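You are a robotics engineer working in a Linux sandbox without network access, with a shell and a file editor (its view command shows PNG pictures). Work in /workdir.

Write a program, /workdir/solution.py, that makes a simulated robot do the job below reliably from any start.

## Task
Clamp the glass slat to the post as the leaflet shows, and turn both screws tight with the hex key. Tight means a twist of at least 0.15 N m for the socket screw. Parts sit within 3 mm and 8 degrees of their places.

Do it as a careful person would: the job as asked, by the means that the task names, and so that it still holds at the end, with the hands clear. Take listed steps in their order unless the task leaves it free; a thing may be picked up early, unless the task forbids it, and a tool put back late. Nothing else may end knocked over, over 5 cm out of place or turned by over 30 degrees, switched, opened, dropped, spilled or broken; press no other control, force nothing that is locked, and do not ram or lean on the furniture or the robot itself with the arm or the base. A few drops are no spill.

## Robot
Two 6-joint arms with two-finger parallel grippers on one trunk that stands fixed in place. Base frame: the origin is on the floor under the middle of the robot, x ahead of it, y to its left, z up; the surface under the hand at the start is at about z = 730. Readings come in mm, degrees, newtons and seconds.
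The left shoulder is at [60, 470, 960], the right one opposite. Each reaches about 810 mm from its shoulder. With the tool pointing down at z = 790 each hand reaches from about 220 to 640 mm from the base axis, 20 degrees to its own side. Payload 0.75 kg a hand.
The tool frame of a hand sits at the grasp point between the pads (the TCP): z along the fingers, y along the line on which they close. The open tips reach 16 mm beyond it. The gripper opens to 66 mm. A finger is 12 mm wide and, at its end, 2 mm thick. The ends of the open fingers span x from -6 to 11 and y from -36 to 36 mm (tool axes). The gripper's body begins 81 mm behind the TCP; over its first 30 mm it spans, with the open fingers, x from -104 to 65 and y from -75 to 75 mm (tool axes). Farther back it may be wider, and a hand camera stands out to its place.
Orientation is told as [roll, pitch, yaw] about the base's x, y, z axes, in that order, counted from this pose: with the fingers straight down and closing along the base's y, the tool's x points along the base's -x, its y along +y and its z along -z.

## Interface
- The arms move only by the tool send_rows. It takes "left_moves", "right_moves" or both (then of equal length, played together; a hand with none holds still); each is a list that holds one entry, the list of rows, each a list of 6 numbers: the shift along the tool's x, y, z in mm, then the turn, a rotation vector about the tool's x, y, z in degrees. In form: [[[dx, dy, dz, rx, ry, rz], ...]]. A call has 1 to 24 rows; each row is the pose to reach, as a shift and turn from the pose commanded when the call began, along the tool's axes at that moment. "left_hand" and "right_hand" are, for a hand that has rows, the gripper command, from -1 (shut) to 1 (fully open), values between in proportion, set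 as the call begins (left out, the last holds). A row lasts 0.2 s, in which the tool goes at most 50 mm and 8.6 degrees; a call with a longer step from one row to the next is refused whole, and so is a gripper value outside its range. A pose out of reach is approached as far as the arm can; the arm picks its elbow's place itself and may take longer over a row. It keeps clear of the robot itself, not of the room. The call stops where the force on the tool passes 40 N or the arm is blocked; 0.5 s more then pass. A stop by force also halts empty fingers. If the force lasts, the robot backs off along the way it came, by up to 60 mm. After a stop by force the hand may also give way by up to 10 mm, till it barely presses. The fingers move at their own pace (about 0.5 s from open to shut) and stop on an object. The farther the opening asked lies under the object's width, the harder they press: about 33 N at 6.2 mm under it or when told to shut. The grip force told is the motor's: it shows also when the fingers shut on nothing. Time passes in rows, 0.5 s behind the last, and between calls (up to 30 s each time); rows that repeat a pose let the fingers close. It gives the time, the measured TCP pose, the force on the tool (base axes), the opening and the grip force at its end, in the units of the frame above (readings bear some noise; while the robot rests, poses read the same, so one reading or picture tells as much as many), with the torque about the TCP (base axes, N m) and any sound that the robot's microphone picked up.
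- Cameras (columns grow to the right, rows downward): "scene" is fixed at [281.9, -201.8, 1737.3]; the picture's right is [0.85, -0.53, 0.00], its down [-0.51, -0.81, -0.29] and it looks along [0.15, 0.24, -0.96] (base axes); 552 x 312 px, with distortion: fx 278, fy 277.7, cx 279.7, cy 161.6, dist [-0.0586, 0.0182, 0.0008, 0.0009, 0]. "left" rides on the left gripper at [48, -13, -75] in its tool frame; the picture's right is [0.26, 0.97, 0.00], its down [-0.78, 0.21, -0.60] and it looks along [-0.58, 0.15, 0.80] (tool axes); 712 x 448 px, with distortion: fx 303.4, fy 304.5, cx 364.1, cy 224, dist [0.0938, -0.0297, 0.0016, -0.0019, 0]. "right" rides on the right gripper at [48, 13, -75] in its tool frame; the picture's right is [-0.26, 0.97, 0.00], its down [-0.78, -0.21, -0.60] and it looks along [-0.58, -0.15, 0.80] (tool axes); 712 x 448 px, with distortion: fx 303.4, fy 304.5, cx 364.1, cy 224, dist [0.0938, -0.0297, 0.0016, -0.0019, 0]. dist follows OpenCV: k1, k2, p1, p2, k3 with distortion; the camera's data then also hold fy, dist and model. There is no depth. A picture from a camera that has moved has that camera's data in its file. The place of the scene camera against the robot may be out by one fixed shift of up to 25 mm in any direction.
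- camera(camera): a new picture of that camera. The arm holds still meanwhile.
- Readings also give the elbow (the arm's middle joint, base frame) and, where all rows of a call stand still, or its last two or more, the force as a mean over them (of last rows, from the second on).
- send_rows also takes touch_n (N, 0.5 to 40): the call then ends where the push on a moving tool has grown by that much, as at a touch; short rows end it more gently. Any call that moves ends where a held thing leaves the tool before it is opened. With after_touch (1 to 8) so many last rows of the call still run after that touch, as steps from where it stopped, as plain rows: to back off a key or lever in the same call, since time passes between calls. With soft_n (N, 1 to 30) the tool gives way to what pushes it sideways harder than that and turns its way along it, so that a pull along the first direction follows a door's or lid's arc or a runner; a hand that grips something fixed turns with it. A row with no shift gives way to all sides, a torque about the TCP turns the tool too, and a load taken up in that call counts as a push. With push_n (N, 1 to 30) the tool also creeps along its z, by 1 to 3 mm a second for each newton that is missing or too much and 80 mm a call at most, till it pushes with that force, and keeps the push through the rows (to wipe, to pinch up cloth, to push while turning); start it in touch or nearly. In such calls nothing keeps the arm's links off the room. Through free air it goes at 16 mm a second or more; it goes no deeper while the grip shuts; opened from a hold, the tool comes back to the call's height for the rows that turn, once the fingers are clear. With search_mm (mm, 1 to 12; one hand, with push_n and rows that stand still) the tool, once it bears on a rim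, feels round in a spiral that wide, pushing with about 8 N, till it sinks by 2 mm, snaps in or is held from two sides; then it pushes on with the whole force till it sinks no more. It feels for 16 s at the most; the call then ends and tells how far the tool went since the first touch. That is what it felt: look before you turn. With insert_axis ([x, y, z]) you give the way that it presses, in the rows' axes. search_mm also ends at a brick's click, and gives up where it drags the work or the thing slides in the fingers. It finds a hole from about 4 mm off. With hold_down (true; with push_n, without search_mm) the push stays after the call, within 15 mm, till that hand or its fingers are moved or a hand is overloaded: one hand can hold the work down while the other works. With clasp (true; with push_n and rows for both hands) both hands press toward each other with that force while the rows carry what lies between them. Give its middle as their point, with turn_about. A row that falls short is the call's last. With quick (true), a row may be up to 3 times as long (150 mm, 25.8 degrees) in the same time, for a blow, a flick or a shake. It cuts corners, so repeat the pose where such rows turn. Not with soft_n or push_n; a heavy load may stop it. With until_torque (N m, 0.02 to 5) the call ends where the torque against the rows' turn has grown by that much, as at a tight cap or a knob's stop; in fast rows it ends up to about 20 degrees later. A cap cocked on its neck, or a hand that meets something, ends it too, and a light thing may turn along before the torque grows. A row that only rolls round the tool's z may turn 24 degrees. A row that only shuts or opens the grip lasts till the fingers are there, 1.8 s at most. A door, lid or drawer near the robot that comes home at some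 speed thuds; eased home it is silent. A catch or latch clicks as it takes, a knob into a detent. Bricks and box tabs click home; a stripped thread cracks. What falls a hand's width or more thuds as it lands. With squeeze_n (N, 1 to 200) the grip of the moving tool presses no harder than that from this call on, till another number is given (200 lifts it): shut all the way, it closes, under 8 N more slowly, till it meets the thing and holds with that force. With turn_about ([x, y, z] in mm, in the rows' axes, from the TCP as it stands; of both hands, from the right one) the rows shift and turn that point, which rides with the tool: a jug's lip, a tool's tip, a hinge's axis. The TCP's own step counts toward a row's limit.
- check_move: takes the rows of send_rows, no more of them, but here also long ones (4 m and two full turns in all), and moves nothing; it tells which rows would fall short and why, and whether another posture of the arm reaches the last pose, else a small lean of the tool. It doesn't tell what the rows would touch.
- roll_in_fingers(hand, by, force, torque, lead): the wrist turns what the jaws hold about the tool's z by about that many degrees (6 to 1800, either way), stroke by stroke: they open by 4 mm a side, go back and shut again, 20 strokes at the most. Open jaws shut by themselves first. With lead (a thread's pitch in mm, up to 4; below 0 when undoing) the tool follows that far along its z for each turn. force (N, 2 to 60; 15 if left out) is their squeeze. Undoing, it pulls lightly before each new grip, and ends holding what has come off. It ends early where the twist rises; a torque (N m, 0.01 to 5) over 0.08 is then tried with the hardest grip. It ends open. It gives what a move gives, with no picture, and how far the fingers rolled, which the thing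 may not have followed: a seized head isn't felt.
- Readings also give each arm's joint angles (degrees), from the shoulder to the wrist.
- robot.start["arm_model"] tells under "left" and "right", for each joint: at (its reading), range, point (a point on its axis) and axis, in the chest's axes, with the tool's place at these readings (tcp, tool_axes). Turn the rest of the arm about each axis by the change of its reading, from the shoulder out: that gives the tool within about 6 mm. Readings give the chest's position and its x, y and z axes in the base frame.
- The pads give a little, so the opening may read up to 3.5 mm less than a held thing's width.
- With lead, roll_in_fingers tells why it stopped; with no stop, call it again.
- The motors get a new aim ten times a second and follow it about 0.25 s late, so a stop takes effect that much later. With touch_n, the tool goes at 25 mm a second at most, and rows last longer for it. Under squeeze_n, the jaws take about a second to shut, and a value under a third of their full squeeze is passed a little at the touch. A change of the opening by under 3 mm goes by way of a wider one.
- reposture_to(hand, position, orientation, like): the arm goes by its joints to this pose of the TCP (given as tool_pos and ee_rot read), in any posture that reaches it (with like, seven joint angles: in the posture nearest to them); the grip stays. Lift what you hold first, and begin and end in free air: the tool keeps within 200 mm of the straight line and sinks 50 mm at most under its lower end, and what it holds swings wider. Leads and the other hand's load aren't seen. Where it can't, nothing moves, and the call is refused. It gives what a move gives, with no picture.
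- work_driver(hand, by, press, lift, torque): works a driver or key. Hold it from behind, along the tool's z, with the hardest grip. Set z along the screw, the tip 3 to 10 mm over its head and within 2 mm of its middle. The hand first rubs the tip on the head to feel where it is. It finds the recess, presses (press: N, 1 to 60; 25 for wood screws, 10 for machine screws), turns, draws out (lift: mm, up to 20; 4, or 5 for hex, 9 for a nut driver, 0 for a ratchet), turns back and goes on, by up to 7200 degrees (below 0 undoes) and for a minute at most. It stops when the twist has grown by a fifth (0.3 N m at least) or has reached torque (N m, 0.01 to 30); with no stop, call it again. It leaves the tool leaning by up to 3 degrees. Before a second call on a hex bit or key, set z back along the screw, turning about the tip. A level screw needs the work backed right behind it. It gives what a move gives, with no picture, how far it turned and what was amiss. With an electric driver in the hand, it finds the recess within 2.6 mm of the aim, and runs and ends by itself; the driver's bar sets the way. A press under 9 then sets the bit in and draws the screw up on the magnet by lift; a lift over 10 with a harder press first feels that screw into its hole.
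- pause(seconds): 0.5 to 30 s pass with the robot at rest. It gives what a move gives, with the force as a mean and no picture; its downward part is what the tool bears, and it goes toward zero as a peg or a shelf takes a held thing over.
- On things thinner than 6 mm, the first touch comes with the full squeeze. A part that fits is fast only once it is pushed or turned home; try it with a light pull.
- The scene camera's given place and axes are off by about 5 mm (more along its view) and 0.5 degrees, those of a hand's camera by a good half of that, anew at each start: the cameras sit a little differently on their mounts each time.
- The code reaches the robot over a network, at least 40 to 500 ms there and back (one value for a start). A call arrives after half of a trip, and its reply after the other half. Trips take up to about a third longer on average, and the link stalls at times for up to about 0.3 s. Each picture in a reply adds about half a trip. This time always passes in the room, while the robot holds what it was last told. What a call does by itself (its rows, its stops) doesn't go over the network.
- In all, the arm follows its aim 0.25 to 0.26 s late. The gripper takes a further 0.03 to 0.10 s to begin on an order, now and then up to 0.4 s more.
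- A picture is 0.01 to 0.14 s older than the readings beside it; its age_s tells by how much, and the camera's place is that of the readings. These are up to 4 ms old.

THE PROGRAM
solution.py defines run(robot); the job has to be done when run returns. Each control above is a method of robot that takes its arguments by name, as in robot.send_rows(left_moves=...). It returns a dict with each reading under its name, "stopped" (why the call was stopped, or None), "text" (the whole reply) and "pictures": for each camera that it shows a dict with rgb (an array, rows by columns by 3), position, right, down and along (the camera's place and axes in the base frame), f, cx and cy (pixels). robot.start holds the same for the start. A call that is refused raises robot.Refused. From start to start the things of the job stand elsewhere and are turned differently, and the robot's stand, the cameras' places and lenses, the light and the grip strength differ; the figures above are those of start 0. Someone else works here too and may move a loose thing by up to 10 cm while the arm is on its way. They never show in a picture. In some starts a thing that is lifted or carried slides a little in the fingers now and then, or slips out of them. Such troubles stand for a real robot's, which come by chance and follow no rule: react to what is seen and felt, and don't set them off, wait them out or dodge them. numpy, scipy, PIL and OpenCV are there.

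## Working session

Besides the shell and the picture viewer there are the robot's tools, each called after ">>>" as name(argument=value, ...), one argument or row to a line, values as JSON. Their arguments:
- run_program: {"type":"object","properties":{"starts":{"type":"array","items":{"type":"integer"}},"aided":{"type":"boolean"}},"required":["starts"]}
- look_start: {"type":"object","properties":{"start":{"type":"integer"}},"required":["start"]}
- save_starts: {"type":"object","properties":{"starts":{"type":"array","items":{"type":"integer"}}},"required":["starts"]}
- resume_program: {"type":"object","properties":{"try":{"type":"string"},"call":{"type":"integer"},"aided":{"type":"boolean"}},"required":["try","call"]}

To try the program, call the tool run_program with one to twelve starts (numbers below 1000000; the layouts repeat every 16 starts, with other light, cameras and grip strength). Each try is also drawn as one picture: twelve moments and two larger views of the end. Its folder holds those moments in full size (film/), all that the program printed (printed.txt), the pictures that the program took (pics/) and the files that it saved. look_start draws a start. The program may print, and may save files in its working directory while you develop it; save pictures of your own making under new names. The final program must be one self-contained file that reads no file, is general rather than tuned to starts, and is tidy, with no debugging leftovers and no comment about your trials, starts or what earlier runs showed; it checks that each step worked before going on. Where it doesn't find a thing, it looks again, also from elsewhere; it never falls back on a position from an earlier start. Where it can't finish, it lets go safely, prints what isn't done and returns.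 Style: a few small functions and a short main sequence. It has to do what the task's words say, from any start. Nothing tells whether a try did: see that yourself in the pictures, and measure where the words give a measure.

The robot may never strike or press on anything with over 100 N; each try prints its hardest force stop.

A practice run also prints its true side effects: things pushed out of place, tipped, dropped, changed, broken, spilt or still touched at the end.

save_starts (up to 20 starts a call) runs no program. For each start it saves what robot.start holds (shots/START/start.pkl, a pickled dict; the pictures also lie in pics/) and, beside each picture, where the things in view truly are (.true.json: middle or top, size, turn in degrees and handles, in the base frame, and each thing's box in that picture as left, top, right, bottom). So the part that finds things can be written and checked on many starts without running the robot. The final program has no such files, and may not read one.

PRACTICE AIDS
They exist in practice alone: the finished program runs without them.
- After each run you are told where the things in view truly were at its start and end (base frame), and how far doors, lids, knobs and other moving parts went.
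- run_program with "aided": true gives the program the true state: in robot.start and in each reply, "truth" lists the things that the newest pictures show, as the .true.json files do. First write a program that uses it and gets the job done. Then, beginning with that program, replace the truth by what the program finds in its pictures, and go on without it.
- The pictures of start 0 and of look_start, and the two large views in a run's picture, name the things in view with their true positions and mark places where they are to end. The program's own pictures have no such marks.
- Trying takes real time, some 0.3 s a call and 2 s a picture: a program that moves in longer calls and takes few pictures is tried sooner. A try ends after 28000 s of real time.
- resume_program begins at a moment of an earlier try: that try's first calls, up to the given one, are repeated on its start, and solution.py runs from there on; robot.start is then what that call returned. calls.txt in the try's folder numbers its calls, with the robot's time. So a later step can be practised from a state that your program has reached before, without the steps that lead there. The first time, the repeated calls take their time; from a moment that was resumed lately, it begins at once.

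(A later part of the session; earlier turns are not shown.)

```bash
cd /workdir; grep -v -e '^right \[' -e '^left_' -e chest runs/006_start0/printed.txt | head -80; grep '^right \[ 480' runs/006_start0/printed.txt
```

```text
left [ 350.  400. 1000.] [0. 0. 0.] err [ 3.2 -3.  -1.6] [ 0.4  1.3 -0.1] None [6.6, -2.4, 2.0] []
small steps
    0 2 [-1.2 -0.6  4.1] [44.8, 38.6, 0.0, 83.4, -13.2, 24.5, 20.2]
    0 4 [ 0.  -0.8  2. ] [44.7, 38.9, 0.0, 83.1, -12.9, 24.5, 19.8]
    0 6 [ 2.6 -0.7  2.5] [44.5, 39.2, 0.0, 82.5, -12.4, 24.7, 19.2]
    0 8 [ 3.2 -0.3  2.5] [44.4, 39.3, 0.0, 82.3, -12.4, 24.8, 19.1]
    0 10 [ 5.9 -1.   2.3] [44.2, 39.6, 0.0, 81.8, -12.0, 25.0, 18.5]
    0 12 [ 7.9 -0.7  2.3] [44.1, 39.9, 0.0, 81.2, -11.7, 25.3, 18.1]
    0 10 [ 8.4 -0.8  2.2] [44.0, 39.9, 0.0, 81.1, -11.7, 25.3, 18.0]
    0 8 [ 7.7 -1.9  0.6] [44.0, 39.9, 0.0, 81.4, -12.0, 25.3, 18.5]
    0 6 [ 5.5 -1.5 -1.1] [44.2, 39.9, 0.0, 81.7, -12.4, 25.1, 19.1]
    0 4 [ 3.9 -1.6 -2.5] [44.4, 39.9, 0.0, 82.0, -12.6, 25.0, 19.4]
    0 2 [ 2.3 -1.9 -4.3] [44.5, 39.9, 0.0, 82.4, -12.9, 24.8, 19.7]
    0 0 [-1.1 -2.1 -7.6] [44.7, 39.9, 0.0, 83.0, -13.4, 24.6, 20.3]
    0 -2 [-2.8 -2.9 -9.7] [44.8, 39.9, 0.0, 83.4, -13.5, 24.4, 20.6]
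    0 -4 [ -5.7  -3.  -11.9] [45.0, 39.9, 0.0, 83.8, -13.9, 24.3, 21.2]
    0 -6 [ -7.2  -4.  -13.9] [45.1, 39.9, 0.0, 84.3, -14.2, 24.0, 21.5]
    0 -8 [ -9.6  -4.7 -16. ] [45.3, 39.9, 0.0, 84.7, -14.5, 23.9, 21.9]
    0 -10 [-12.5  -5.3 -18.8] [45.4, 39.8, 0.0, 85.3, -14.9, 23.7, 22.5]
    0 -12 [-14.2  -5.3 -18.8] [45.6, 39.6, 0.0, 85.8, -15.4, 23.4, 23.1]
    1 2 [-4.6 -2.  -7.8] [45.0, 39.6, 0.0, 83.7, -13.6, 24.3, 20.7]
    1 4 [-3.4  0.3 -5.1] [45.1, 39.6, 0.0, 83.2, -13.7, 24.4, 20.9]
    1 6 [-2.5  1.7 -3.3] [45.2, 39.6, 0.0, 82.8, -13.7, 24.6, 21.0]
    1 8 [-2.1  4.3 -0.6] [45.3, 39.6, 0.0, 82.4, -13.8, 24.8, 21.2]
    1 10 [-1.6  6.7  1.7] [45.5, 39.7, 0.0, 81.6, -13.8, 25.3, 21.3]
    1 12 [-1.1  8.2  1.5] [45.6, 40.0, 0.0, 81.2, -13.8, 25.6, 21.3]
    1 10 [-1.   8.4  1.6] [45.6, 40.0, 0.0, 81.2, -13.8, 25.6, 21.3]
    1 8 [-1.   7.9  1. ] [45.5, 40.0, 0.0, 81.3, -13.8, 25.5, 21.3]
    1 6 [-1.3  6.8 -0.4] [45.5, 40.0, 0.0, 81.4, -13.7, 25.5, 21.2]
    1 4 [-2.8  4.3 -4. ] [45.4, 40.0, 0.0, 82.2, -13.7, 25.0, 21.1]
    1 2 [-3.8  1.3 -7.7] [45.2, 40.0, 0.0, 82.8, -13.7, 24.7, 21.0]
    1 0 [-2.7  0.1 -7.8] [45.0, 40.0, 0.0, 82.9, -13.5, 24.6, 20.6]
    1 -2 [ -3.8  -3.9 -11.7] [44.8, 40.0, 0.0, 83.6, -13.4, 24.2, 20.3]
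    1 -4 [ -4.6  -6.  -14.1] [44.7, 40.0, 0.0, 84.1, -13.3, 24.0, 20.2]
    1 -6 [ -4.8  -8.7 -16.2] [44.5, 39.9, 0.0, 84.6, -13.2, 23.7, 20.0]
    1 -8 [ -4.8 -11.1 -18.2] [44.3, 39.9, 0.0, 85.0, -13.0, 23.5, 19.7]
    1 -10 [ -5.7 -12.1 -19.6] [44.2, 39.9, 0.0, 85.3, -13.0, 23.2, 19.7]
    1 -12 [ -4.8 -15.3 -18.4] [43.9, 39.5, 0.0, 85.9, -12.7, 23.0, 19.2]
    2 2 [-2.5 -4.1 -7.1] [44.7, 39.5, 0.0, 83.7, -13.2, 24.3, 20.1]
    2 4 [-2.8 -4.1 -7. ] [44.7, 39.5, 0.0, 83.7, -13.2, 24.5, 20.1]
    2 6 [-3. -4. -7.] [44.7, 39.5, 0.0, 83.6, -13.2, 24.6, 20.1]
    2 8 [-4.  -4.8 -7.5] [44.7, 39.5, 0.0, 83.6, -12.9, 25.1, 19.9]
    2 10 [-4.2 -5.  -7.3] [44.7, 39.4, 0.0, 83.5, -12.8, 25.4, 19.9]
    2 12 [-4.5 -5.2 -7.2] [44.7, 39.4, 0.0, 83.4, -12.7, 25.6, 19.8]
    2 10 [-4.4 -5.  -6.7] [44.7, 39.4, 0.0, 83.3, -12.7, 25.8, 19.7]
    2 8 [-4.2 -4.7 -6.3] [44.7, 39.4, 0.0, 83.3, -12.7, 25.7, 19.7]
    2 6 [-3.3 -4.  -5.1] [44.7, 39.4, 0.0, 83.3, -12.7, 25.3, 19.7]
    2 4 [-2.8 -3.5 -4.6] [44.7, 39.4, 0.0, 83.3, -12.8, 25.1, 19.7]
    2 2 [-2.4 -2.8 -4.1] [44.7, 39.4, 0.0, 83.3, -13.0, 24.8, 19.9]
    2 0 [-1.6 -2.3 -3.6] [44.7, 39.3, 0.0, 83.3, -13.2, 24.5, 20.1]
    2 -2 [-1.1 -2.2 -3.3] [44.7, 39.3, 0.0, 83.3, -13.5, 24.3, 20.4]
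    2 -4 [-0.9 -1.3 -3. ] [44.7, 39.4, 0.0, 83.4, -13.6, 24.0, 20.5]
    2 -6 [-0.8 -1.3 -3. ] [44.8, 39.4, 0.0, 83.4, -13.7, 23.9, 20.6]
    2 -8 [-0.1 -0.7 -2.5] [44.8, 39.4, 0.0, 83.4, -13.8, 23.6, 20.8]
    2 -10 [-0.1 -0.5 -3.2] [44.8, 39.5, 0.0, 83.5, -14.0, 23.2, 21.0]
    2 -12 [ 0.  -0.4 -5.9] [44.8, 39.8, 0.0, 83.5, -14.1, 23.0, 21.2]
wait
[497.5, -62.5, 821.6] [0.0, -33.7, 34.9] [2.7, 4.1, -2.1]
[497.1, -63.2, 821.5] [0.0, -33.7, 34.9] [2.2, 2.9, -1.3]
[496.9, -63.3, 821.5] [0.0, -33.6, 34.9] [2.1, 2.1, -2.1]
dither
20 1 [-5.  -3.2 -8.3] [-0.1  1.7  0.1] [-1.4, -1.4, -0.3] 63.0
20 -1 [-2.5 -2.9 -8.1] [-0.1  1.6  0.1] [-0.8, -0.9, -1.2] 66.2
12 1 [-3.2 -2.7 -7.8] [-0.1  1.5  0.1] [-3.4, -2.7, -1.1] 69.4
12 -1 [-3.7 -3.2 -8.5] [-0.1  1.7  0.2] [-0.7, -1.2, -1.2] 72.6
time: 80.0
right_tool_pos: [482.4, -138.0, 767.7]
right_ee_rot: [-1.0, -9.5, 0.0]
right_force: [-11.3, -15.9, 7.1]
right_moment: [0.15, -0.08, 0.11]
right_width: 0.1
right_grasp_force: 25.2
right_joint angles: [40.8, 46.7, 0.0, 75.1, -8.8, 52.0, 45.8]
right_elbow: [256.4, -300.2, 1123.5]
right joints allow a turn about the tool's z of: [130.0, -220.0]
time: 81.3
right_tool_pos: [482.4, -137.8, 767.7]
right_ee_rot: [-1.1, -9.5, 0.1]
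right_force: [-11.3, -16.5, 7.2]
right_mean force: [-11.51, -16.26, 7.26]
right [ 480. -160.  860.] [  0. -10.   0.] err [ -5.7  -4.6 -17.5] [-1.7  2.   0.8] None [-0.5, -1.3, -3.6] []
right [ 480. -160.  790.] [  0. -10.   0.] err [-0.6  0.6 13. ] [0.2 0.  0. ] None [2.4, 1.5, 2.1] []
right [ 480. -160.  762.] [  0. -10.   0.] err [-0.3  0.9  9.9] [0.1 0.  0.2] None [0.5, 0.8, 3.4] []
right [ 480. -125.  762.] [  0. -10.   0.] err [  2.4 -13.    5.7] [-1.   0.5  0. ] None [-11.3, -15.9, 7.1] []
```

```bash
cd /workdir
cat > tmp/kin.py <<'EOF'
import numpy as np
from scipy.spatial.transform import Rotation as Rot
R0=np.diag([-1.,1,-1]); C=np.array([[0,0,1.],[0,1,0],[-1,0,0]])
UP,FORE,HAND,BEND=305.85,300.0,199.7,np.radians(11.227)
def rot(rpy): return Rot.from_euler('xyz',rpy,degrees=True).as_matrix()@R0
def rpy_of(R): return Rot.from_matrix(R@R0).as_euler('xyz',degrees=True)
def Rx(a): c,s=np.cos(a),np.sin(a); return np.array([[1,0,0],[0,c,-s],[0,s,c]])
def Ry(a): c,s=np.cos(a),np.sin(a); return np.array([[c,0,s],[0,1,0],[-s,0,c]])
def Rz(a): c,s=np.cos(a),np.sin(a); return np.array([[c,-s,0],[s,c,0],[0,0,1]])
def SH(side): return np.array([60,470. if side=='left' else -470.,960])
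def fk(side,q,full=False):
    a,s,e,r,w,t=q
    A=Rz(a); S=SH(side); E=S+A@Ry(s+BEND)@[0,0,UP]; F=A@Ry(s+e-np.pi/2); W=E+F[:,0]*FORE
    G=F@Rx(r); H=G@Ry(w); R=H@Rx(t)@C; p=W+R[:,2]*HAND
    if full:
        ax=np.array([[0,0,1],A[:,1],A[:,1],F[:,0],G[:,1],H[:,0]]); pt=np.array([S,S,E,W,W,W])
        return p,R,ax,pt
    return p,R
def jac(side,q):
    p,R,ax,pt=fk(side,q,True)
    return np.vstack([np.cross(ax,p-pt).T,ax.T])
def ik(side,p,R,near=None):
    d=np.array(p)-R[:,2]*HAND-SH(side); L=np.linalg.norm(d); a=np.arctan2(d[1],d[0])
    if L>UP+FORE: return None
    s=np.arctan2(np.hypot(d[0],d[1]),d[2])-np.arccos((UP**2+L*L-FORE**2)/(2*UP*L))-BEND
    e=np.arccos((L*L-UP**2-FORE**2)/(2*UP*FORE))+BEND
    M=(Rz(a)@Ry(s+e-np.pi/2)).T@R@C.T
    r,w,t=Rot.from_matrix(M).as_euler('XYX')
    q=np.array([a,s,e,r,w,t])
    if near is not None and near[4]<0: q[3:]=(r+2*np.pi)%(2*np.pi)-np.pi,-w,(t+2*np.pi)%(2*np.pi)-np.pi
    return q
def reach(side,p,R): return np.linalg.norm(np.array(p,float)-HAND*R[:,2]-SH(side))
EOF
cat > tmp/logrobot.py <<'EOF'
import pickle
class Log:
    def __init__(s,robot): s._r=robot; s.start=robot.start; s.Refused=robot.Refused; s.log=[('start',{},robot.start,None)]; s.note=None
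    def __getattr__(s,name):
        f=getattr(s._r,name)
        def call(**k):
            o=f(**k); s.log.append((name,k,o,s.note)); return o
        return call
    def dump(s): pickle.dump(s.log,open('log.pkl','wb'))
EOF
cd tmp; python3 - <<'EOF'
from kin import *
import pickle,glob
for f in ('../runs/005_start0/log.pkl',):
  for L in pickle.load(open(f,'rb')):
    s=L['side']; o=L['state']; q=ik(s,o[s+'_tool_pos'],rot(o[s+'_ee_rot'])); qc=ik(s,*L['cmd'])
    print(s,np.degrees(q).round(1),o[s+'_joint angles'],np.degrees(qc-q).round(2))
EOF
cd ..; cat > solution.py <<'EOF'
import sys; sys.path.insert(0,'/workdir/tmp')
from kin import *
from logrobot import Log
class Arm:
    def __init__(s,robot,side):
        s.r=robot; s.side=side; st=robot.start
        s.p=np.array(st[side+'_tool_pos']); s.R=rot([0,0,0]); s.q=ik(side,s.p,s.R)
    def goq(s,q,n=None,hold=0,grip=None):
        p,R=fk(s.side,q)
        if n is None: n=int(max(1,np.ceil(np.abs(q-s.q)@[600,600,500,200,200,0]/40),np.ceil(np.abs(q-s.q).sum()/np.radians(8))))
        if n>22: s.goq((q+s.q)/2,grip=grip); return s.goq(q,hold=hold)
        rows=[]
        for i in range(n+hold):
            a,b=fk(s.side,s.q+(q-s.q)*min(1,(i+1)/n))
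            rows.append([*(s.R.T@(a-s.p)),*Rot.from_matrix(s.R.T@b).as_rotvec(degrees=True)])
        s.r.note=(s.side,q.copy())
        kw={s.side+'_moves':[rows]}
        if grip is not None: kw[s.side+'_hand']=grip
        o=s.r.send_rows(**kw); s.p,s.R,s.q=p,R,q.copy()
        if o['stopped'] or 'reach' in o['text']: print(o['text'])
        return o
def run(robot):
    robot=Log(robot); rng=np.random.default_rng(1)
    J=np.array([t['centre'] for t in robot.start['truth'] if t['name']=='clamping jig'][0])
    r=Arm(robot,'right'); l=Arm(robot,'left')
    park=lambda A:A.goq(ik(A.side,[330,400 if A is l else -400,1020],rot([0,0,0])))
    park(l)
    for A in (r,l):
        sg=1 if A is r else -1
        # views of the jig from varied postures
        k=0
        while k<12:
            T=J+[rng.uniform(-60,40),-sg*rng.uniform(0,120),0]
            R=Rz(sg*np.radians(rng.uniform(-30,100)))@rot([rng.uniform(-20,20),rng.uniform(-30,12),0])
            p=T-R@[-0.3,0,0.95]*rng.uniform(170,260)-R@[48,0,-75]
            if reach(A.side,p,R)>590 or p[2]<860 or (p[2]<910 and p[1]<J[1]-130): continue
            q=ik(A.side,p,R)
            if q[4]<0.3 or abs(q[3])>1.2 or abs(q[5])>2.5: continue
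            k+=1; A.goq(q); robot.camera(camera=A.side)
        R=Rz(sg*np.radians(30))@rot([0,-25,0]); p=J+[-70,-sg*70,90]
        while reach(A.side,p,R)>575: p=p+(SH(A.side)-p)*[0.02,0.02,0]
        q0=ik(A.side,p,R); A.goq(q0); robot.pause(seconds=1)
        if A is r:
          band=np.radians([.5,1.5,1.0,1,1,1])
          seq=[1.5,1.7,1.9,2.0,2.1,2.4,1.2,0,-.6,-.8,-1,-1.2,-1.4,-1.5,-1.6,-2.2,0,1,1.2,1.4,1.6,-1.6,1.6,-1.6]
          for i,x in enumerate(seq):
            A.goq(q0+band*x,n=1 if abs(x-seq[i-1])<1.3 else 2)
            if i%3==2: robot.pause(seconds=1)
            if i in (0,5,7,9,11,15,16,18,20): robot.camera(camera=A.side)
          for i in range(4): robot.pause(seconds=2)
          for i in range(30): A.goq(q0+band*rng.uniform(-2,2,6),n=3)
        park(A)
    robot.dump()
EOF
```

```text
right [ 29.8  39.8  87.1  43.7  21.4 -33.7] [29.8, 39.8, 0.0, 87.0, 43.5, 21.5, -33.6] [-0.02  0.69  0.14  1.11 -0.94 -0.99]
right [47.2 48.7 57.7 -4.9 64.9 28.8] [47.2, 48.7, 0.0, 57.6, -4.9, 65.1, 28.8] [ 0.09  0.43  0.59 -0.18 -1.17  0.34]
right [52.8 44.3 67.7  7.8 74.1 50.5] [52.8, 44.3, 0.0, 67.6, 7.9, 74.2, 50.5] [-0.13  0.64  0.62  0.46 -1.09 -0.72]
right [ 57.1  39.   77.1  -0.2  64.  -22.7] [57.0, 39.0, 0.0, 77.1, -0.2, 64.0, -22.8] [-0.09  0.5   0.72  0.25 -1.24 -0.3 ]
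right [ 49.7  24.8 111.   40.8  22.7 -65.6] [49.7, 24.7, 0.0, 111.0, 40.6, 22.8, -65.4] [-0.15  0.95  0.28  1.87 -0.76 -1.91]
right [ 41.2  25.9 101.9   0.   52.   41.1] [41.2, 25.9, 0.0, 101.9, 0.1, 52.0, 41.0] [-0.03  0.73  0.64 -0.01 -1.23  0.08]
right [ 50.2  22.7 114.6 -47.4  31.4  89.4] [50.2, 22.8, 0.0, 114.6, -47.3, 31.4, 89.4] [ 0.28  0.97  0.51 -2.03 -0.89  2.11]
right [ 17.7  19.1 113.9   0.2  46.9  17.4] [17.7, 19.1, 0.0, 113.9, 0.3, 46.9, 17.3] [-0.18  0.91  0.49 -0.22 -1.25  0.17]
right [ 43.5  12.7 120.  -61.1  30.3  93.8] [43.5, 12.7, 0.0, 120.0, -61.1, 30.4, 93.7] [ 0.14  0.93  0.66 -2.19 -0.54  2.25]
left [-39.   19.3  92.7   7.9  75.   48.2] [39.1, 19.3, 0.0, 92.6, -8.0, 75.1, -48.2] [-0.2   0.49 -0.14  0.14 -0.78 -0.08]
left [-21.5  16.1 114.4 -26.5  45.1  87.2] [21.5, 16.1, 0.0, 114.4, 26.5, 45.1, -87.2] [ 0.17  0.77  0.41 -0.69 -0.97  0.55]
left [-22.7  20.2 111.7   0.   47.8 -22.6] [22.6, 20.2, 0.0, 111.7, 0.0, 47.8, 22.4] [ 0.18  0.84  0.86 -0.03 -1.38  0.1 ]
left [ -35.1    9.8  141.5   95.    19.5 -125.1] [35.1, 9.8, 0.0, 141.5, -94.7, 19.5, 124.8] [-0.06  1.31  0.33  2.84 -0.03 -3.19]
left [-11.1  38.1  80.6  -2.1  71.1 -10. ] [11.2, 38.1, 0.0, 80.6, 2.0, 71.2, 10.0] [-0.19  0.09  1.33 -0.   -1.41 -0.43]
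left [ -18.4   16.6  129.2   89.3   10.6 -104.8] [18.4, 16.6, 0.0, 129.2, -89.1, 10.7, 104.6] [ 0.15  0.95  0.6   6.05 -0.26 -5.7 ]
left [  0.8  19.3 123.9 -68.5  26.7 107. ] [-0.8, 19.3, 0.0, 123.9, 68.1, 26.8, -106.7] [-0.18  1.22  0.16 -1.71 -0.9   1.14]
left [ -30.6   26.2  110.9   50.5   45.8 -113.4] [30.7, 26.2, 0.0, 110.9, -50.5, 45.8, 113.3] [ 0.28  0.88  0.43  1.4  -0.96 -1.07]
left [  5.1   9.  142.8 -83.1  26.7 127.1] [-5.0, 9.0, 0.0, 142.8, 82.8, 26.7, -126.8] [ 0.24  1.34  0.47 -2.3  -0.42  2.41]
left [ -35.5   14.8  131.5   56.8   42.5 -127.2] [35.5, 14.9, 0.0, 131.5, -56.7, 42.4, 127.0] [-0.34  1.96 -0.36  0.98 -0.43 -1.42]
left [-35.3  58.   40.2   2.8  72.5 -15.6] [35.3, 58.0, 0.0, 40.2, -2.8, 72.6, 15.6] [ 0.03 -0.42  1.56 -0.02 -1.56 -0.32]
left [-49.5  54.1  31.8   4.9  86.5 -29.3] [49.5, 54.2, 0.0, 31.6, -4.8, 86.7, 29.2] [ 0.01 -0.96  1.28  0.01 -1.46 -0.32]
```

>>> run_program(
  starts=[0,3,15],
  aided=true,
)

```text
start 0: the program ran to its end; ended at 231 s after 141 calls; force stops 0; side effects: none; picture: runs/007_start0/film.png
truly, at the start (base frame, mm): clamp post middle [352.0, 10.0, 762.0], turned -90.0 degrees; glass slat middle [408.0, 225.0, 758.0], turned 0.0 degrees; safety pin middle [373.0, -194.0, 754.0], turned 137.0 degrees; rubber pad middle [338.0, 325.0, 753.0], turned -90.0 degrees; clamp cover middle [495.0, 374.0, 751.0], turned 139.0 degrees; safety pin middle [298.0, -214.0, 754.0], turned 16.0 degrees; rubber pad middle [408.0, 325.0, 753.0], turned -90.0 degrees; clamp cover middle [405.0, 393.0, 751.0], turned -45.0 degrees; socket screw middle [412.0, -358.0, 759.0], turned 58.0 degrees; socket screw middle [420.0, -183.0, 759.0], turned -8.0 degrees; hex key middle [523.0, -240.0, 796.0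], turned -90.0 degrees; cream job board middle [463.0, 10.0, 758.0], turned -90.0 degrees; clamping jig middle [533.0, 10.0, 759.0], turned -90.0 degrees
truly, at the end (base frame, mm): clamp post middle [352.0, 10.0, 762.0], turned -90.0 degrees; glass slat middle [408.0, 225.0, 758.0], turned 0.0 degrees; safety pin middle [373.0, -194.0, 754.0], turned 137.0 degrees; rubber pad middle [338.0, 325.0, 753.0], turned -90.0 degrees; clamp cover middle [495.0, 374.0, 751.0], turned 139.0 degrees; rubber pad middle [408.0, 325.0, 753.0], turned -90.0 degrees; clamp cover middle [405.0, 393.0, 751.0], turned -45.0 degrees; socket screw middle [412.0, -358.0, 759.0], turned 58.0 degrees; socket screw middle [420.0, -183.0, 759.0], turned -8.0 degrees; hex key middle [523.0, -240.0, 796.0], turned -90.0 degrees; cloth middle [552.0, -561.0, 741.0]

start 3: the program ran to its end; ended at 223 s after 137 calls; force stops 0; side effects: none; picture: runs/007_start3/film.png
truly, at the start (base frame, mm): clamp post middle [402.0, 10.0, 762.0], turned -90.0 degrees; glass slat middle [458.0, 225.0, 758.0], turned 0.0 degrees; safety pin middle [393.0, -163.0, 754.0], turned 66.0 degrees; rubber pad middle [388.0, 325.0, 753.0], turned -90.0 degrees; clamp cover middle [724.0, 283.0, 746.0], turned -84.0 degrees; safety pin middle [322.0, -215.0, 754.0], turned 119.0 degrees; rubber pad middle [458.0, 325.0, 753.0], turned -90.0 degrees; clamp cover middle [566.0, 403.0, 751.0], turned 119.0 degrees; socket screw middle [455.0, -189.0, 759.0], turned -16.0 degrees; socket screw middle [328.0, -373.0, 759.0], turned -121.0 degrees; hex key middle [573.0, -240.0, 796.0], turned -90.0 degrees; cream job board middle [513.0, 10.0, 758.0], turned -90.0 degrees;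 clamping jig middle [583.0, 10.0, 759.0], turned -90.0 degrees
truly, at the end (base frame, mm): clamp post middle [402.0, 10.0, 762.0], turned -90.0 degrees; glass slat middle [458.0, 225.0, 758.0], turned 0.0 degrees; safety pin middle [393.0, -163.0, 754.0], turned 66.0 degrees; rubber pad middle [388.0, 325.0, 753.0], turned -90.0 degrees; clamp cover middle [724.0, 283.0, 746.0], turned -84.0 degrees; rubber pad middle [458.0, 325.0, 753.0], turned -90.0 degrees; clamp cover middle [566.0, 403.0, 751.0], turned 119.0 degrees; socket screw middle [455.0, -189.0, 759.0], turned -16.0 degrees; socket screw middle [328.0, -373.0, 759.0], turned -121.0 degrees; hex key middle [573.0, -240.0, 796.0], turned -90.0 degrees; cloth middle [602.0, -561.0, 741.0]

start 15: the program ran to its end; ended at 252 s after 139 calls; force stops 0; side effects: none; picture: runs/007_start15/film.png
truly, at the start (base frame, mm): clamp post middle [349.0, -167.0, 762.0], turned 94.0 degrees; glass slat middle [408.0, 75.0, 758.0], turned 0.0 degrees; rubber pad middle [338.0, 175.0, 753.0], turned -90.0 degrees; clamp cover middle [567.0, 84.0, 751.0], turned 115.0 degrees; safety pin middle [405.0, -488.0, 754.0], turned 79.0 degrees; rubber pad middle [408.0, 175.0, 753.0], turned -90.0 degrees; clamp cover middle [595.0, 240.0, 751.0], turned 158.0 degrees; socket screw middle [455.0, -323.0, 759.0], turned -162.0 degrees; socket screw middle [391.0, -432.0, 759.0], turned 100.0 degrees; hex key middle [523.0, -390.0, 796.0], turned -90.0 degrees; cream job board middle [463.0, -140.0, 758.0], turned -90.0 degrees; clamping jig middle [533.0, -140.0, 759.0], turned -90.0 degrees
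truly, at the end (base frame, mm): clamp post middle [349.0, -167.0, 762.0], turned 94.0 degrees; glass slat middle [408.0, 75.0, 758.0], turned 0.0 degrees; safety pin middle [291.0, -388.0, 754.0], turned -174.0 degrees; rubber pad middle [338.0, 175.0, 753.0], turned -90.0 degrees; clamp cover middle [567.0, 84.0, 751.0], turned 115.0 degrees; safety pin middle [405.0, -488.0, 754.0], turned 79.0 degrees; rubber pad middle [408.0, 175.0, 753.0], turned -90.0 degrees; clamp cover middle [595.0, 240.0, 751.0], turned 158.0 degrees; socket screw middle [455.0, -323.0, 759.0], turned -162.0 degrees; socket screw middle [391.0, -432.0, 759.0], turned 100.0 degrees; hex key middle [523.0, -390.0, 796.0], turned -90.0 degrees; cream job board middle [463.0, -140.0, 758.0], turned -90.0 degrees; clamping jig middle [533.0, -140.0, 759.0], turned -90.0 degrees
```

```bash
ls /workdir/runs
```

```text
002_start4
003_start0
004_start0
005_start0
006_start0
007_start0
007_start15
007_start3
```

```bash
cd /workdir; for s in 0 3 15; do stat -c '%y %n' runs/007_start$s/solution.py runs/007_start$s/log.pkl runs/007_start$s/film.png; done; cat runs/007_start*/printed.txt | head; cd tmp; cat > an1.py <<'EOF'
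from kin import *
import pickle,sys
np.set_printoptions(linewidth=200,suppress=True,precision=2)
log=pickle.load(open(f'../runs/007_start{sys.argv[1]}/log.pkl','rb'))
prev=None;pc=None;on=False
for i,(name,k,o,note) in enumerate(log):
    if name in('start','camera') or note[0]!='right': continue
    if name=='pause': on=True
    s=note[0]; q=ik(s,o[s+'_tool_pos'],rot(o[s+'_ee_rot'])); qc=note[1]
    J=jac(s,q); J[:3]/=1000; tau=J.T@np.r_[o[s+'_force'],o[s+'_moment']]
    if on: print('%3d %s %6.1f'%(i,name[:2],o['time']),'dc',np.degrees(qc-pc),'dq',np.degrees(q-prev),'lag',np.degrees(qc-q),'tau',tau)
    prev=q;pc=qc
EOF
python3 an1.py 0 | head -52
```

```text
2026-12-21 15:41:25.878302013 +0000 runs/007_start0/solution.py
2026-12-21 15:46:11.128653743 +0000 runs/007_start0/log.pkl
1970-01-01 00:00:00.000000000 +0000 runs/007_start0/film.png
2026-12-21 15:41:25.637358788 +0000 runs/007_start3/solution.py
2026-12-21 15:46:03.128653527 +0000 runs/007_start3/log.pkl
1970-01-01 00:00:00.000000000 +0000 runs/007_start3/film.png
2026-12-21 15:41:24.608513999 +0000 runs/007_start15/solution.py
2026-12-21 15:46:35.276654393 +0000 runs/007_start15/log.pkl
1970-01-01 00:00:00.000000000 +0000 runs/007_start15/film.png
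 29 pa   59.3 dc [0. 0. 0. 0. 0. 0.] dq [ 0.02  0.04 -0.09 -0.07 -0.04  0.07] lag [ 0.11  0.45 -0.25 -0.56 -1.03  0.55] tau [-0.39  0.5   2.49  0.07  1.68  0.03]
 30 se   60.3 dc [0.75 2.25 1.5  1.5  1.5  1.5 ] dq [0.81 1.94 0.93 0.84 1.06 1.76] lag [ 0.05  0.76  0.32  0.09 -0.59  0.29] tau [ 0.36 -1.32 -1.03 -0.03 -0.48 -0.03]
 32 se   61.2 dc [0.1 0.3 0.2 0.2 0.2 0.2] dq [-0.    0.38  0.22  0.53  0.2  -0.14] lag [ 0.15  0.69  0.3  -0.24 -0.59  0.63] tau [-0.47 -1.45 -1.16 -0.22 -0.4  -0.05]
 33 se   62.0 dc [0.1 0.3 0.2 0.2 0.2 0.2] dq [ 0.23  0.17  0.51 -0.27  0.18  1.07] lag [ 0.02  0.82 -0.01  0.24 -0.56 -0.24] tau [-0.27 -1.04 -0.5  -0.08  0.01 -0.  ]
 34 pa   63.6 dc [0. 0. 0. 0. 0. 0.] dq [ 0.01  0.1   0.12 -0.07 -0.09 -0.01] lag [ 0.01  0.72 -0.13  0.3  -0.47 -0.23] tau [-0.16 -0.74  0.32 -0.05  0.34 -0.01]
 35 se   64.4 dc [0.05 0.15 0.1  0.1  0.1  0.1 ] dq [ 0.01  0.05  0.05  0.66  0.11 -0.18] lag [ 0.05  0.82 -0.08 -0.25 -0.48  0.05] tau [-0.12 -0.7  -0.21 -0.08 -0.06 -0.04]
 36 se   65.2 dc [0.05 0.15 0.1  0.1  0.1  0.1 ] dq [0.01 0.07 0.15 0.03 0.1  0.01] lag [ 0.09  0.9  -0.13 -0.19 -0.48  0.14] tau [-0.39 -1.82 -1.58 -0.16 -0.41  0.02]
 37 se   66.0 dc [0.15 0.45 0.3  0.3  0.3  0.3 ] dq [ 0.19  0.6   0.13  0.44 -0.01  0.04] lag [ 0.05  0.75  0.04 -0.32 -0.17  0.4 ] tau [-0.04 -0.98 -0.86 -0.09 -0.42 -0.03]
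 38 pa   67.6 dc [0. 0. 0. 0. 0. 0.] dq [ 0.02  0.07  0.04  0.05  0.21 -0.  ] lag [ 0.03  0.68  0.   -0.37 -0.37  0.41] tau [-0.24 -0.67 -0.2  -0.04 -0.04  0.02]
 40 se   68.5 dc [-0.6 -1.8 -1.2 -1.2 -1.2 -1.2] dq [-0.22  0.01 -0.43 -1.57 -0.61 -0.42] lag [-0.35 -1.13 -0.77 -0.   -0.97 -0.37] tau [0.48 1.51 1.49 0.24 0.67 0.04]
 41 se   69.3 dc [-0.6 -1.8 -1.2 -1.2 -1.2 -1.2] dq [-0.54 -1.   -1.13 -1.08 -1.57 -1.13] lag [-0.41 -1.93 -0.83 -0.13 -0.6  -0.44] tau [0.12 1.81 0.93 0.19 0.22 0.06]
 43 se   70.3 dc [-0.3 -0.9 -0.6 -0.6 -0.6 -0.6] dq [-0.48 -1.03 -0.64 -0.49 -0.55 -0.81] lag [-0.23 -1.8  -0.8  -0.23 -0.66 -0.23] tau [-0.16  2.24  1.25  0.13  0.36  0.06]
 44 pa   71.9 dc [0. 0. 0. 0. 0. 0.] dq [-0.01 -0.09 -0.08 -0.11 -0.02 -0.12] lag [-0.22 -1.71 -0.72 -0.12 -0.64 -0.11] tau [ 0.13  1.59  0.39  0.13 -0.07  0.06]
 45 se   72.7 dc [-0.1 -0.3 -0.2 -0.2 -0.2 -0.2] dq [-0.04 -0.07 -0.32 -0.14  0.   -0.43] lag [-0.28 -1.94 -0.6  -0.18 -0.84  0.12] tau [0.13 1.76 1.18 0.09 0.43 0.01]
 47 se   73.6 dc [-0.1 -0.3 -0.2 -0.2 -0.2 -0.2] dq [-0.24 -0.43 -0.3  -0.03 -0.33 -0.27] lag [-0.15 -1.81 -0.5  -0.35 -0.72  0.19] tau [ 0.23  1.03 -0.35  0.08 -0.38  0.02]
 48 se   74.4 dc [-0.1 -0.3 -0.2 -0.2 -0.2 -0.2] dq [-0.09 -0.17 -0.34 -0.06  0.   -0.01] lag [-0.16 -1.94 -0.36 -0.49 -0.92  0.  ] tau [0.23 2.61 1.67 0.22 0.37 0.04]
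 49 pa   76.0 dc [0. 0. 0. 0. 0. 0.] dq [-0.05 -0.16  0.    0.08 -0.08 -0.12] lag [-0.11 -1.78 -0.37 -0.58 -0.84  0.13] tau [0.16 2.14 0.99 0.15 0.08 0.03]
 51 se   77.0 dc [-0.1 -0.3 -0.2 -0.2 -0.2 -0.2] dq [ 0.01 -0.05 -0.2  -0.7  -0.1  -0.28] lag [-0.22 -2.02 -0.37 -0.08 -0.94  0.21] tau [ 0.11  1.98  1.14  0.12  0.36 -0.01]
 52 se   77.8 dc [-0.05 -0.15 -0.1  -0.1  -0.1  -0.1 ] dq [-0.07 -0.07 -0.45  0.01  0.11 -0.05] lag [-0.2  -2.1  -0.02 -0.19 -1.15  0.16] tau [-0.01  2.08  1.51  0.05  0.32 -0.05]
 53 se   78.6 dc [-0.05 -0.15 -0.1  -0.1  -0.1  -0.1 ] dq [-0.09 -0.32 -0.1  -0.08 -0.2  -0.24] lag [-0.17 -1.93 -0.02 -0.21 -1.05  0.29] tau [ 0.01  1.3  -0.62  0.01 -0.65  0.02]
 54 pa   80.2 dc [0. 0. 0. 0. 0. 0.] dq [ 0.03 -0.   -0.08 -0.19 -0.08  0.26] lag [-0.2  -1.93  0.05 -0.01 -0.97  0.03] tau [ 0.23  2.03  0.41  0.11 -0.2   0.01]
 55 se   81.0 dc [-0.3 -0.9 -0.6 -0.6 -0.6 -0.6] dq [-0.2  -0.79 -0.23 -0.19 -0.41 -0.5 ] lag [-0.3  -2.04 -0.31 -0.42 -1.15 -0.07] tau [-0.21  2.49  1.7   0.17  0.62  0.06]
 57 se   82.1 dc [1.1 3.3 2.2 2.2 2.2 2.2] dq [0.79 0.5  1.63 1.9  1.64 1.89] lag [ 0.01  0.77  0.26 -0.12 -0.6   0.24] tau [-0.06 -1.02 -1.03 -0.11 -0.53 -0.04]
 59 se   83.1 dc [0.5 1.5 1.  1.  1.  1. ] dq [0.5  1.56 0.85 0.84 0.97 1.14] lag [ 0.01  0.7   0.41  0.03 -0.57  0.09] tau [ 0.42 -1.95 -1.48 -0.06 -0.59 -0.05]
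 60 pa   84.7 dc [0. 0. 0. 0. 0. 0.] dq [ 0.01  0.04  0.13  0.1   0.01 -0.04] lag [-0.    0.66  0.27 -0.06 -0.58  0.14] tau [-0.1  -1.4  -1.13 -0.15 -0.46 -0.05]
 61 se   85.5 dc [0.1 0.3 0.2 0.2 0.2 0.2] dq [ 0.03  0.23  0.22  0.53  0.36 -0.13] lag [ 0.07  0.74  0.26 -0.4  -0.74  0.47] tau [-0.14 -1.51 -1.   -0.11 -0.37 -0.  ]
 63 se   86.4 dc [0.1 0.3 0.2 0.2 0.2 0.2] dq [ 0.08  0.09  0.67 -0.06 -0.11  0.21] lag [ 0.09  0.94 -0.22 -0.14 -0.42  0.45] tau [-0.2  -1.29 -0.9  -0.1  -0.22  0.  ]
 64 se   87.2 dc [0.1 0.3 0.2 0.2 0.2 0.2] dq [ 0.15  0.67 -0.02  0.1   0.51  0.81] lag [ 0.03  0.57  0.   -0.04 -0.73 -0.15] tau [ 0.37 -0.43  0.63  0.07  0.42 -0.02]
 65 pa   88.8 dc [0. 0. 0. 0. 0. 0.] dq [-0.05  0.    0.14  0.19 -0.11 -0.17] lag [ 0.08  0.57 -0.14 -0.23 -0.62  0.02] tau [-0.06 -0.85  0.05 -0.04  0.16  0.02]
 67 se   89.9 dc [-1.6 -4.8 -3.2 -3.2 -3.2 -3.2] dq [-1.38 -2.33 -2.95 -3.02 -2.64 -3.17] lag [-0.14 -1.91 -0.39 -0.41 -1.18 -0.01] tau [0.28 1.9  1.08 0.17 0.28 0.03]
 68 se   90.9 dc [1.6 4.8 3.2 3.2 3.2 3.2] dq [1.31 2.05 2.88 2.73 2.32 2.82] lag [ 0.14  0.84 -0.07  0.06 -0.3   0.37] tau [-0.25 -1.1  -0.96 -0.19 -0.44 -0.06]
 69 se   92.1 dc [-1.6 -4.8 -3.2 -3.2 -3.2 -3.2] dq [-1.59 -2.2  -2.48 -2.54 -2.97 -3.52] lag [ 0.14 -1.76 -0.79 -0.59 -0.53  0.69] tau [-0.06  2.32  1.71  0.19  0.64  0.05]
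 70 pa   93.7 dc [0. 0. 0. 0. 0. 0.] dq [-0.03 -0.05 -0.17  0.02  0.12 -0.08] lag [ 0.17 -1.71 -0.62 -0.62 -0.65  0.77] tau [-0.07  2.56  1.59  0.12  0.46  0.04]
 71 pa   96.2 dc [0. 0. 0. 0. 0. 0.] dq [ 0.01 -0.08 -0.04 -0.08 -0.17  0.15] lag [ 0.16 -1.63 -0.57 -0.53 -0.48  0.62] tau [-0.59  1.3   0.64 -0.09  0.17 -0.  ]
 72 pa   99.0 dc [0. 0. 0. 0. 0. 0.] dq [-0.03 -0.05 -0.18  0.03  0.13 -0.08] lag [ 0.2  -1.57 -0.39 -0.56 -0.61  0.7 ] tau [0.34 1.73 0.8  0.12 0.11 0.01]
 73 pa  101.6 dc [0. 0. 0. 0. 0. 0.] dq [-0.02 -0.08 -0.06  0.08 -0.09 -0.1 ] lag [ 0.22 -1.49 -0.33 -0.63 -0.52  0.8 ] tau [ 0.08  1.4   0.35  0.08 -0.1   0.02]
 74 pa  104.2 dc [0. 0. 0. 0. 0. 0.] dq [ 0.04 -0.1   0.01 -0.13  0.02  0.21] lag [ 0.18 -1.39 -0.34 -0.5  -0.54  0.59] tau [ 0.07  1.11  0.11  0.07 -0.2   0.03]
 75 se  105.4 dc [0.11 2.46 0.18 2.47 0.71 0.14] dq [ 0.11  0.62 -0.09  1.97  1.09  0.33] lag [ 0.18  0.45 -0.08  0.   -0.92  0.4 ] tau [-0.3   0.29  2.26  0.02  1.35 -0.02]
 76 se  106.6 dc [-0.22 -2.01  0.19 -0.72  0.7   3.29] dq [ 0.    0.03 -0.05 -0.13  0.56  2.98] lag [-0.03 -1.59  0.17 -0.59 -0.78  0.71] tau [-0.22  1.14  0.91  0.02  0.19  0.01]
 77 se  107.8 dc [ 1.82  3.73  1.92  1.23  1.95 -3.74] dq [ 1.65  1.51  1.94  0.62  1.41 -2.91] lag [ 0.13  0.63  0.15  0.02 -0.24 -0.12] tau [-0.51 -1.75 -1.19 -0.19 -0.4   0.01]
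 78 se  109.0 dc [-1.67 -2.62 -2.31 -0.98 -2.71  0.97] dq [-1.65 -0.2  -1.46 -0.51 -2.05  0.26] lag [ 0.11 -1.79 -0.7  -0.45 -0.9   0.58] tau [ 0.18  1.93  0.84  0.06  0.17 -0.02]
 79 se  110.2 dc [ 0.34 -1.58  2.59  0.2   1.38 -0.92] dq [ 0.24 -1.59  1.55 -0.01  1.03 -0.42] lag [ 0.21 -1.78  0.34 -0.24 -0.54  0.09] tau [ 0.54  0.4  -2.55 -0.01 -1.94  0.01]
 80 se  111.4 dc [ 0.28  3.52 -2.34 -1.06 -2.35  0.19] dq [ 0.61  1.04 -1.38 -1.26 -1.81  0.14] lag [-0.12  0.71 -0.62 -0.04 -1.08  0.14] tau [0.23 0.39 2.1  0.19 1.38 0.  ]
 81 se  112.6 dc [-0.43 -1.62  1.23  2.    1.19 -0.24] dq [-0.35  0.06  0.22  2.21  0.85 -0.36] lag [-0.2  -0.97  0.39 -0.26 -0.74  0.26] tau [ 0.81 -0.03 -1.82  0.07 -1.34 -0.02]
 82 se  113.8 dc [ 1.22 -2.12 -1.48  0.31  1.75  1.27] dq [ 0.89 -1.12 -0.93  0.18  1.84  1.08] lag [ 0.13 -1.97 -0.16 -0.12 -0.83  0.45] tau [ 0.08  1.97  0.62  0.05 -0.08 -0.01]
 83 se  115.1 dc [-1.39  1.95  0.98 -0.35 -1.34 -1.02] dq [-1.26 -0.09  0.69  0.13 -1.41 -1.28] lag [ 0.    0.07  0.14 -0.61 -0.77  0.7 ] tau [ 0.13 -1.1  -1.56 -0.08 -0.66 -0.01]
 84 se  116.3 dc [ 1.59  1.41 -0.89 -3.05  0.19  0.04] dq [ 1.4   0.81 -0.04 -3.34 -0.    0.31] lag [ 0.19  0.67 -0.72 -0.31 -0.58  0.44] tau [-0.72  0.69  2.89  0.06  1.68  0.03]
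 85 se  117.5 dc [-0.59 -0.04 -0.34  2.78  1.28  3.29] dq [-0.37  0.12 -0.59  2.8   1.42  3.02] lag [-0.03  0.51 -0.47 -0.33 -0.71  0.71] tau [-0.06  1.29  3.18  0.08  1.68 -0.06]
 86 se  118.7 dc [ 0.08  0.46  0.53 -3.13 -2.88  0.2 ] dq [ 0.03  0.34 -0.06 -3.11 -2.5   0.59] lag [ 0.02  0.63  0.12 -0.36 -1.1   0.32] tau [ 0.13 -0.8  -0.32  0.07  0.13  0.05]
 87 se  119.9 dc [-0.05  1.52  0.74  2.93 -0.   -3.19] dq [-0.05  1.64  0.52  3.07 -0.43 -3.4 ] lag [ 0.01  0.51  0.34 -0.5  -0.67  0.53] tau [ 0.45 -1.5  -1.5  -0.01 -0.61 -0.03]
 88 se  121.1 dc [-0.74 -2.38  0.83 -1.02  1.44  1.64] dq [-0.63 -0.19  1.19 -1.12  0.93  1.7 ] lag [-0.09 -1.68 -0.01 -0.4  -0.16  0.47] tau [ 0.91  0.71 -2.37  0.06 -1.95 -0.05]
 89 se  122.3 dc [ 1.38 -0.55  1.12 -1.77 -0.16 -0.06] dq [ 1.18 -0.54  0.88 -1.77  0.49  0.27] lag [ 0.1  -1.69  0.23 -0.41 -0.81  0.14] tau [ 0.23  0.47 -2.47 -0.05 -1.71  0.02]
```

```bash
cd /workdir; python3 - <<'EOF'
s=open('solution.py').read()
s=s[:s.index('def run')]
open('tmp/arm1.py','w').write(s)
open('solution.py','w').write('''import sys; sys.path.insert(0,'/workdir/tmp')
from arm1 import *
def run(robot):
    robot=Log(robot)
    J=np.array([t['centre'] for t in robot.start['truth'] if t['name']=='clamping jig'][0])
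    A=Arm(robot,'right')
    R=Rz(np.radians(20))@rot([0,-10,0]); p=np.array([J[0]-70,J[1]-70,860.])
    while reach(A.side,p,R)>560: p=p+(SH(A.side)-p)*[0.02,0.02,0]
    q0=ik(A.side,p,R); A.goq(q0); robot.pause(seconds=1)
    mode={10:1,-40:4,-140:1}[int(J[1])]
    mid=np.radians([0,-0.6,-0.15,0,-0.75,0])
    for j,step in ((0,0.06),(4,0.12),(2,0.12),(1,0.2),(3,0.12)):
        o=A.goq(A.q,n=1); q=ik('right',o['right_tool_pos'],rot(o['right_ee_rot']))+mid
        A.goq(q,n=2)
        if j==1: q[1]+=np.radians(0.8)
        for i in range(24):
            q=q.copy(); q[j]+=np.radians(step)*(1 if i<13 else -1.5)
            if j==1 and i==13: q[1]-=np.radians(1.8)
            A.goq(q,n=mode)
            if j in (0,3) and J[1]==-140: robot.camera(camera='right')
    robot.dump()
''')
EOF
```

```text
(no output)
```

>>> run_program(
  starts=[0,1,15],
  aided=true,
)

```text
start 0: the program ran to its end; ended at 110 s after 132 calls; force stops 0; side effects: none; picture: runs/008_start0/film.png
truly, at the start (base frame, mm): clamp post middle [352.0, 10.0, 762.0], turned -90.0 degrees; glass slat middle [408.0, 225.0, 758.0], turned 0.0 degrees; safety pin middle [373.0, -194.0, 754.0], turned 137.0 degrees; rubber pad middle [338.0, 325.0, 753.0], turned -90.0 degrees; clamp cover middle [495.0, 374.0, 751.0], turned 139.0 degrees; safety pin middle [298.0, -214.0, 754.0], turned 16.0 degrees; rubber pad middle [408.0, 325.0, 753.0], turned -90.0 degrees; clamp cover middle [405.0, 393.0, 751.0], turned -45.0 degrees; socket screw middle [412.0, -358.0, 759.0], turned 58.0 degrees; socket screw middle [420.0, -183.0, 759.0], turned -8.0 degrees; hex key middle [523.0, -240.0, 796.0], turned -90.0 degrees; cream job board middle [463.0, 10.0, 758.0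], turned -90.0 degrees; clamping jig middle [533.0, 10.0, 759.0], turned -90.0 degrees
truly, at the end (base frame, mm): clamp post middle [352.0, 10.0, 762.0], turned -90.0 degrees; glass slat middle [408.0, 225.0, 758.0], turned 0.0 degrees; rubber pad middle [338.0, 325.0, 753.0], turned -90.0 degrees; clamp cover middle [495.0, 374.0, 751.0], turned 139.0 degrees; rubber pad middle [408.0, 325.0, 753.0], turned -90.0 degrees; clamp cover middle [405.0, 393.0, 751.0], turned -45.0 degrees; cream job board middle [463.0, 10.0, 758.0], turned -90.0 degrees; clamping jig middle [533.0, 10.0, 759.0], turned -90.0 degrees; hex key middle [523.0, -240.0, 796.0], turned -90.0 degrees; leaflet middle [799.0, -53.0, 863.0], turned -84.0 degrees

start 1: the program ran to its end; ended at 222 s after 132 calls; force stops 0; side effects: none; picture: runs/008_start1/film.png
truly, at the start (base frame, mm): clamp post middle [352.0, -40.0, 762.0], turned -90.0 degrees; glass slat middle [408.0, 175.0, 758.0], turned 0.0 degrees; safety pin middle [267.0, -338.0, 754.0], turned 43.0 degrees; rubber pad middle [338.0, 275.0, 753.0], turned -90.0 degrees; clamp cover middle [504.0, 357.0, 751.0], turned 106.0 degrees; safety pin middle [404.0, -254.0, 754.0], turned 76.0 degrees; rubber pad middle [408.0, 275.0, 753.0], turned -90.0 degrees; clamp cover middle [615.0, 308.0, 751.0], turned 69.0 degrees; socket screw middle [423.0, -225.0, 759.0], turned -92.0 degrees; socket screw middle [313.0, -332.0, 759.0], turned -79.0 degrees; hex key middle [523.0, -290.0, 796.0], turned -90.0 degrees; cream job board middle [463.0, -40.0, 758.0], turned -90.0 degrees; clamping jig middle [533.0, -40.0, 759.0], turned -90.0 degrees
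truly, at the end (base frame, mm): clamp post middle [352.0, -40.0, 762.0], turned -90.0 degrees; glass slat middle [408.0, 175.0, 758.0], turned 0.0 degrees; safety pin middle [267.0, -338.0, 754.0], turned 43.0 degrees; rubber pad middle [338.0, 275.0, 753.0], turned -90.0 degrees; clamp cover middle [504.0, 357.0, 751.0], turned 106.0 degrees; safety pin middle [404.0, -254.0, 754.0], turned 76.0 degrees; rubber pad middle [408.0, 275.0, 753.0], turned -90.0 degrees; clamp cover middle [615.0, 308.0, 751.0], turned 69.0 degrees; socket screw middle [423.0, -225.0, 759.0], turned -92.0 degrees; socket screw middle [313.0, -332.0, 759.0], turned -79.0 degrees; cream job board middle [463.0, -40.0, 758.0], turned -90.0 degrees; clamping jig middle [533.0, -40.0, 759.0], turned -90.0 degrees; hex key middle [523.0, -290.0, 796.0], turned -90.0 degrees; leaflet middle [796.0, -40.0, 863.0], turned -86.0 degrees

start 15: the program ran to its end; ended at 154 s after 180 calls; force stops 0; side effects: none; picture: runs/008_start15/film.png
truly, at the start (base frame, mm): clamp post middle [349.0, -167.0, 762.0], turned 94.0 degrees; glass slat middle [408.0, 75.0, 758.0], turned 0.0 degrees; rubber pad middle [338.0, 175.0, 753.0], turned -90.0 degrees; clamp cover middle [567.0, 84.0, 751.0], turned 115.0 degrees; safety pin middle [405.0, -488.0, 754.0], turned 79.0 degrees; rubber pad middle [408.0, 175.0, 753.0], turned -90.0 degrees; clamp cover middle [595.0, 240.0, 751.0], turned 158.0 degrees; socket screw middle [455.0, -323.0, 759.0], turned -162.0 degrees; socket screw middle [391.0, -432.0, 759.0], turned 100.0 degrees; hex key middle [523.0, -390.0, 796.0], turned -90.0 degrees; cream job board middle [463.0, -140.0, 758.0], turned -90.0 degrees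; clamping jig middle [533.0, -140.0, 759.0], turned -90.0 degrees
truly, at the end (base frame, mm): clamp post middle [349.0, -167.0, 762.0], turned 94.0 degrees; glass slat middle [408.0, 75.0, 758.0], turned 0.0 degrees; rubber pad middle [338.0, 175.0, 753.0], turned -90.0 degrees; clamp cover middle [567.0, 84.0, 751.0], turned 115.0 degrees; rubber pad middle [408.0, 175.0, 753.0], turned -90.0 degrees; clamp cover middle [595.0, 240.0, 751.0], turned 158.0 degrees; socket screw middle [455.0, -323.0, 759.0], turned -162.0 degrees; clamping jig middle [533.0, -140.0, 759.0], turned -90.0 degrees; cream job board middle [463.0, -140.0, 758.0], turned -90.0 degrees; hex key middle [523.0, -390.0, 796.0], turned -90.0 degrees; leaflet middle [802.0, -192.0, 863.0], turned -96.0 degrees
```

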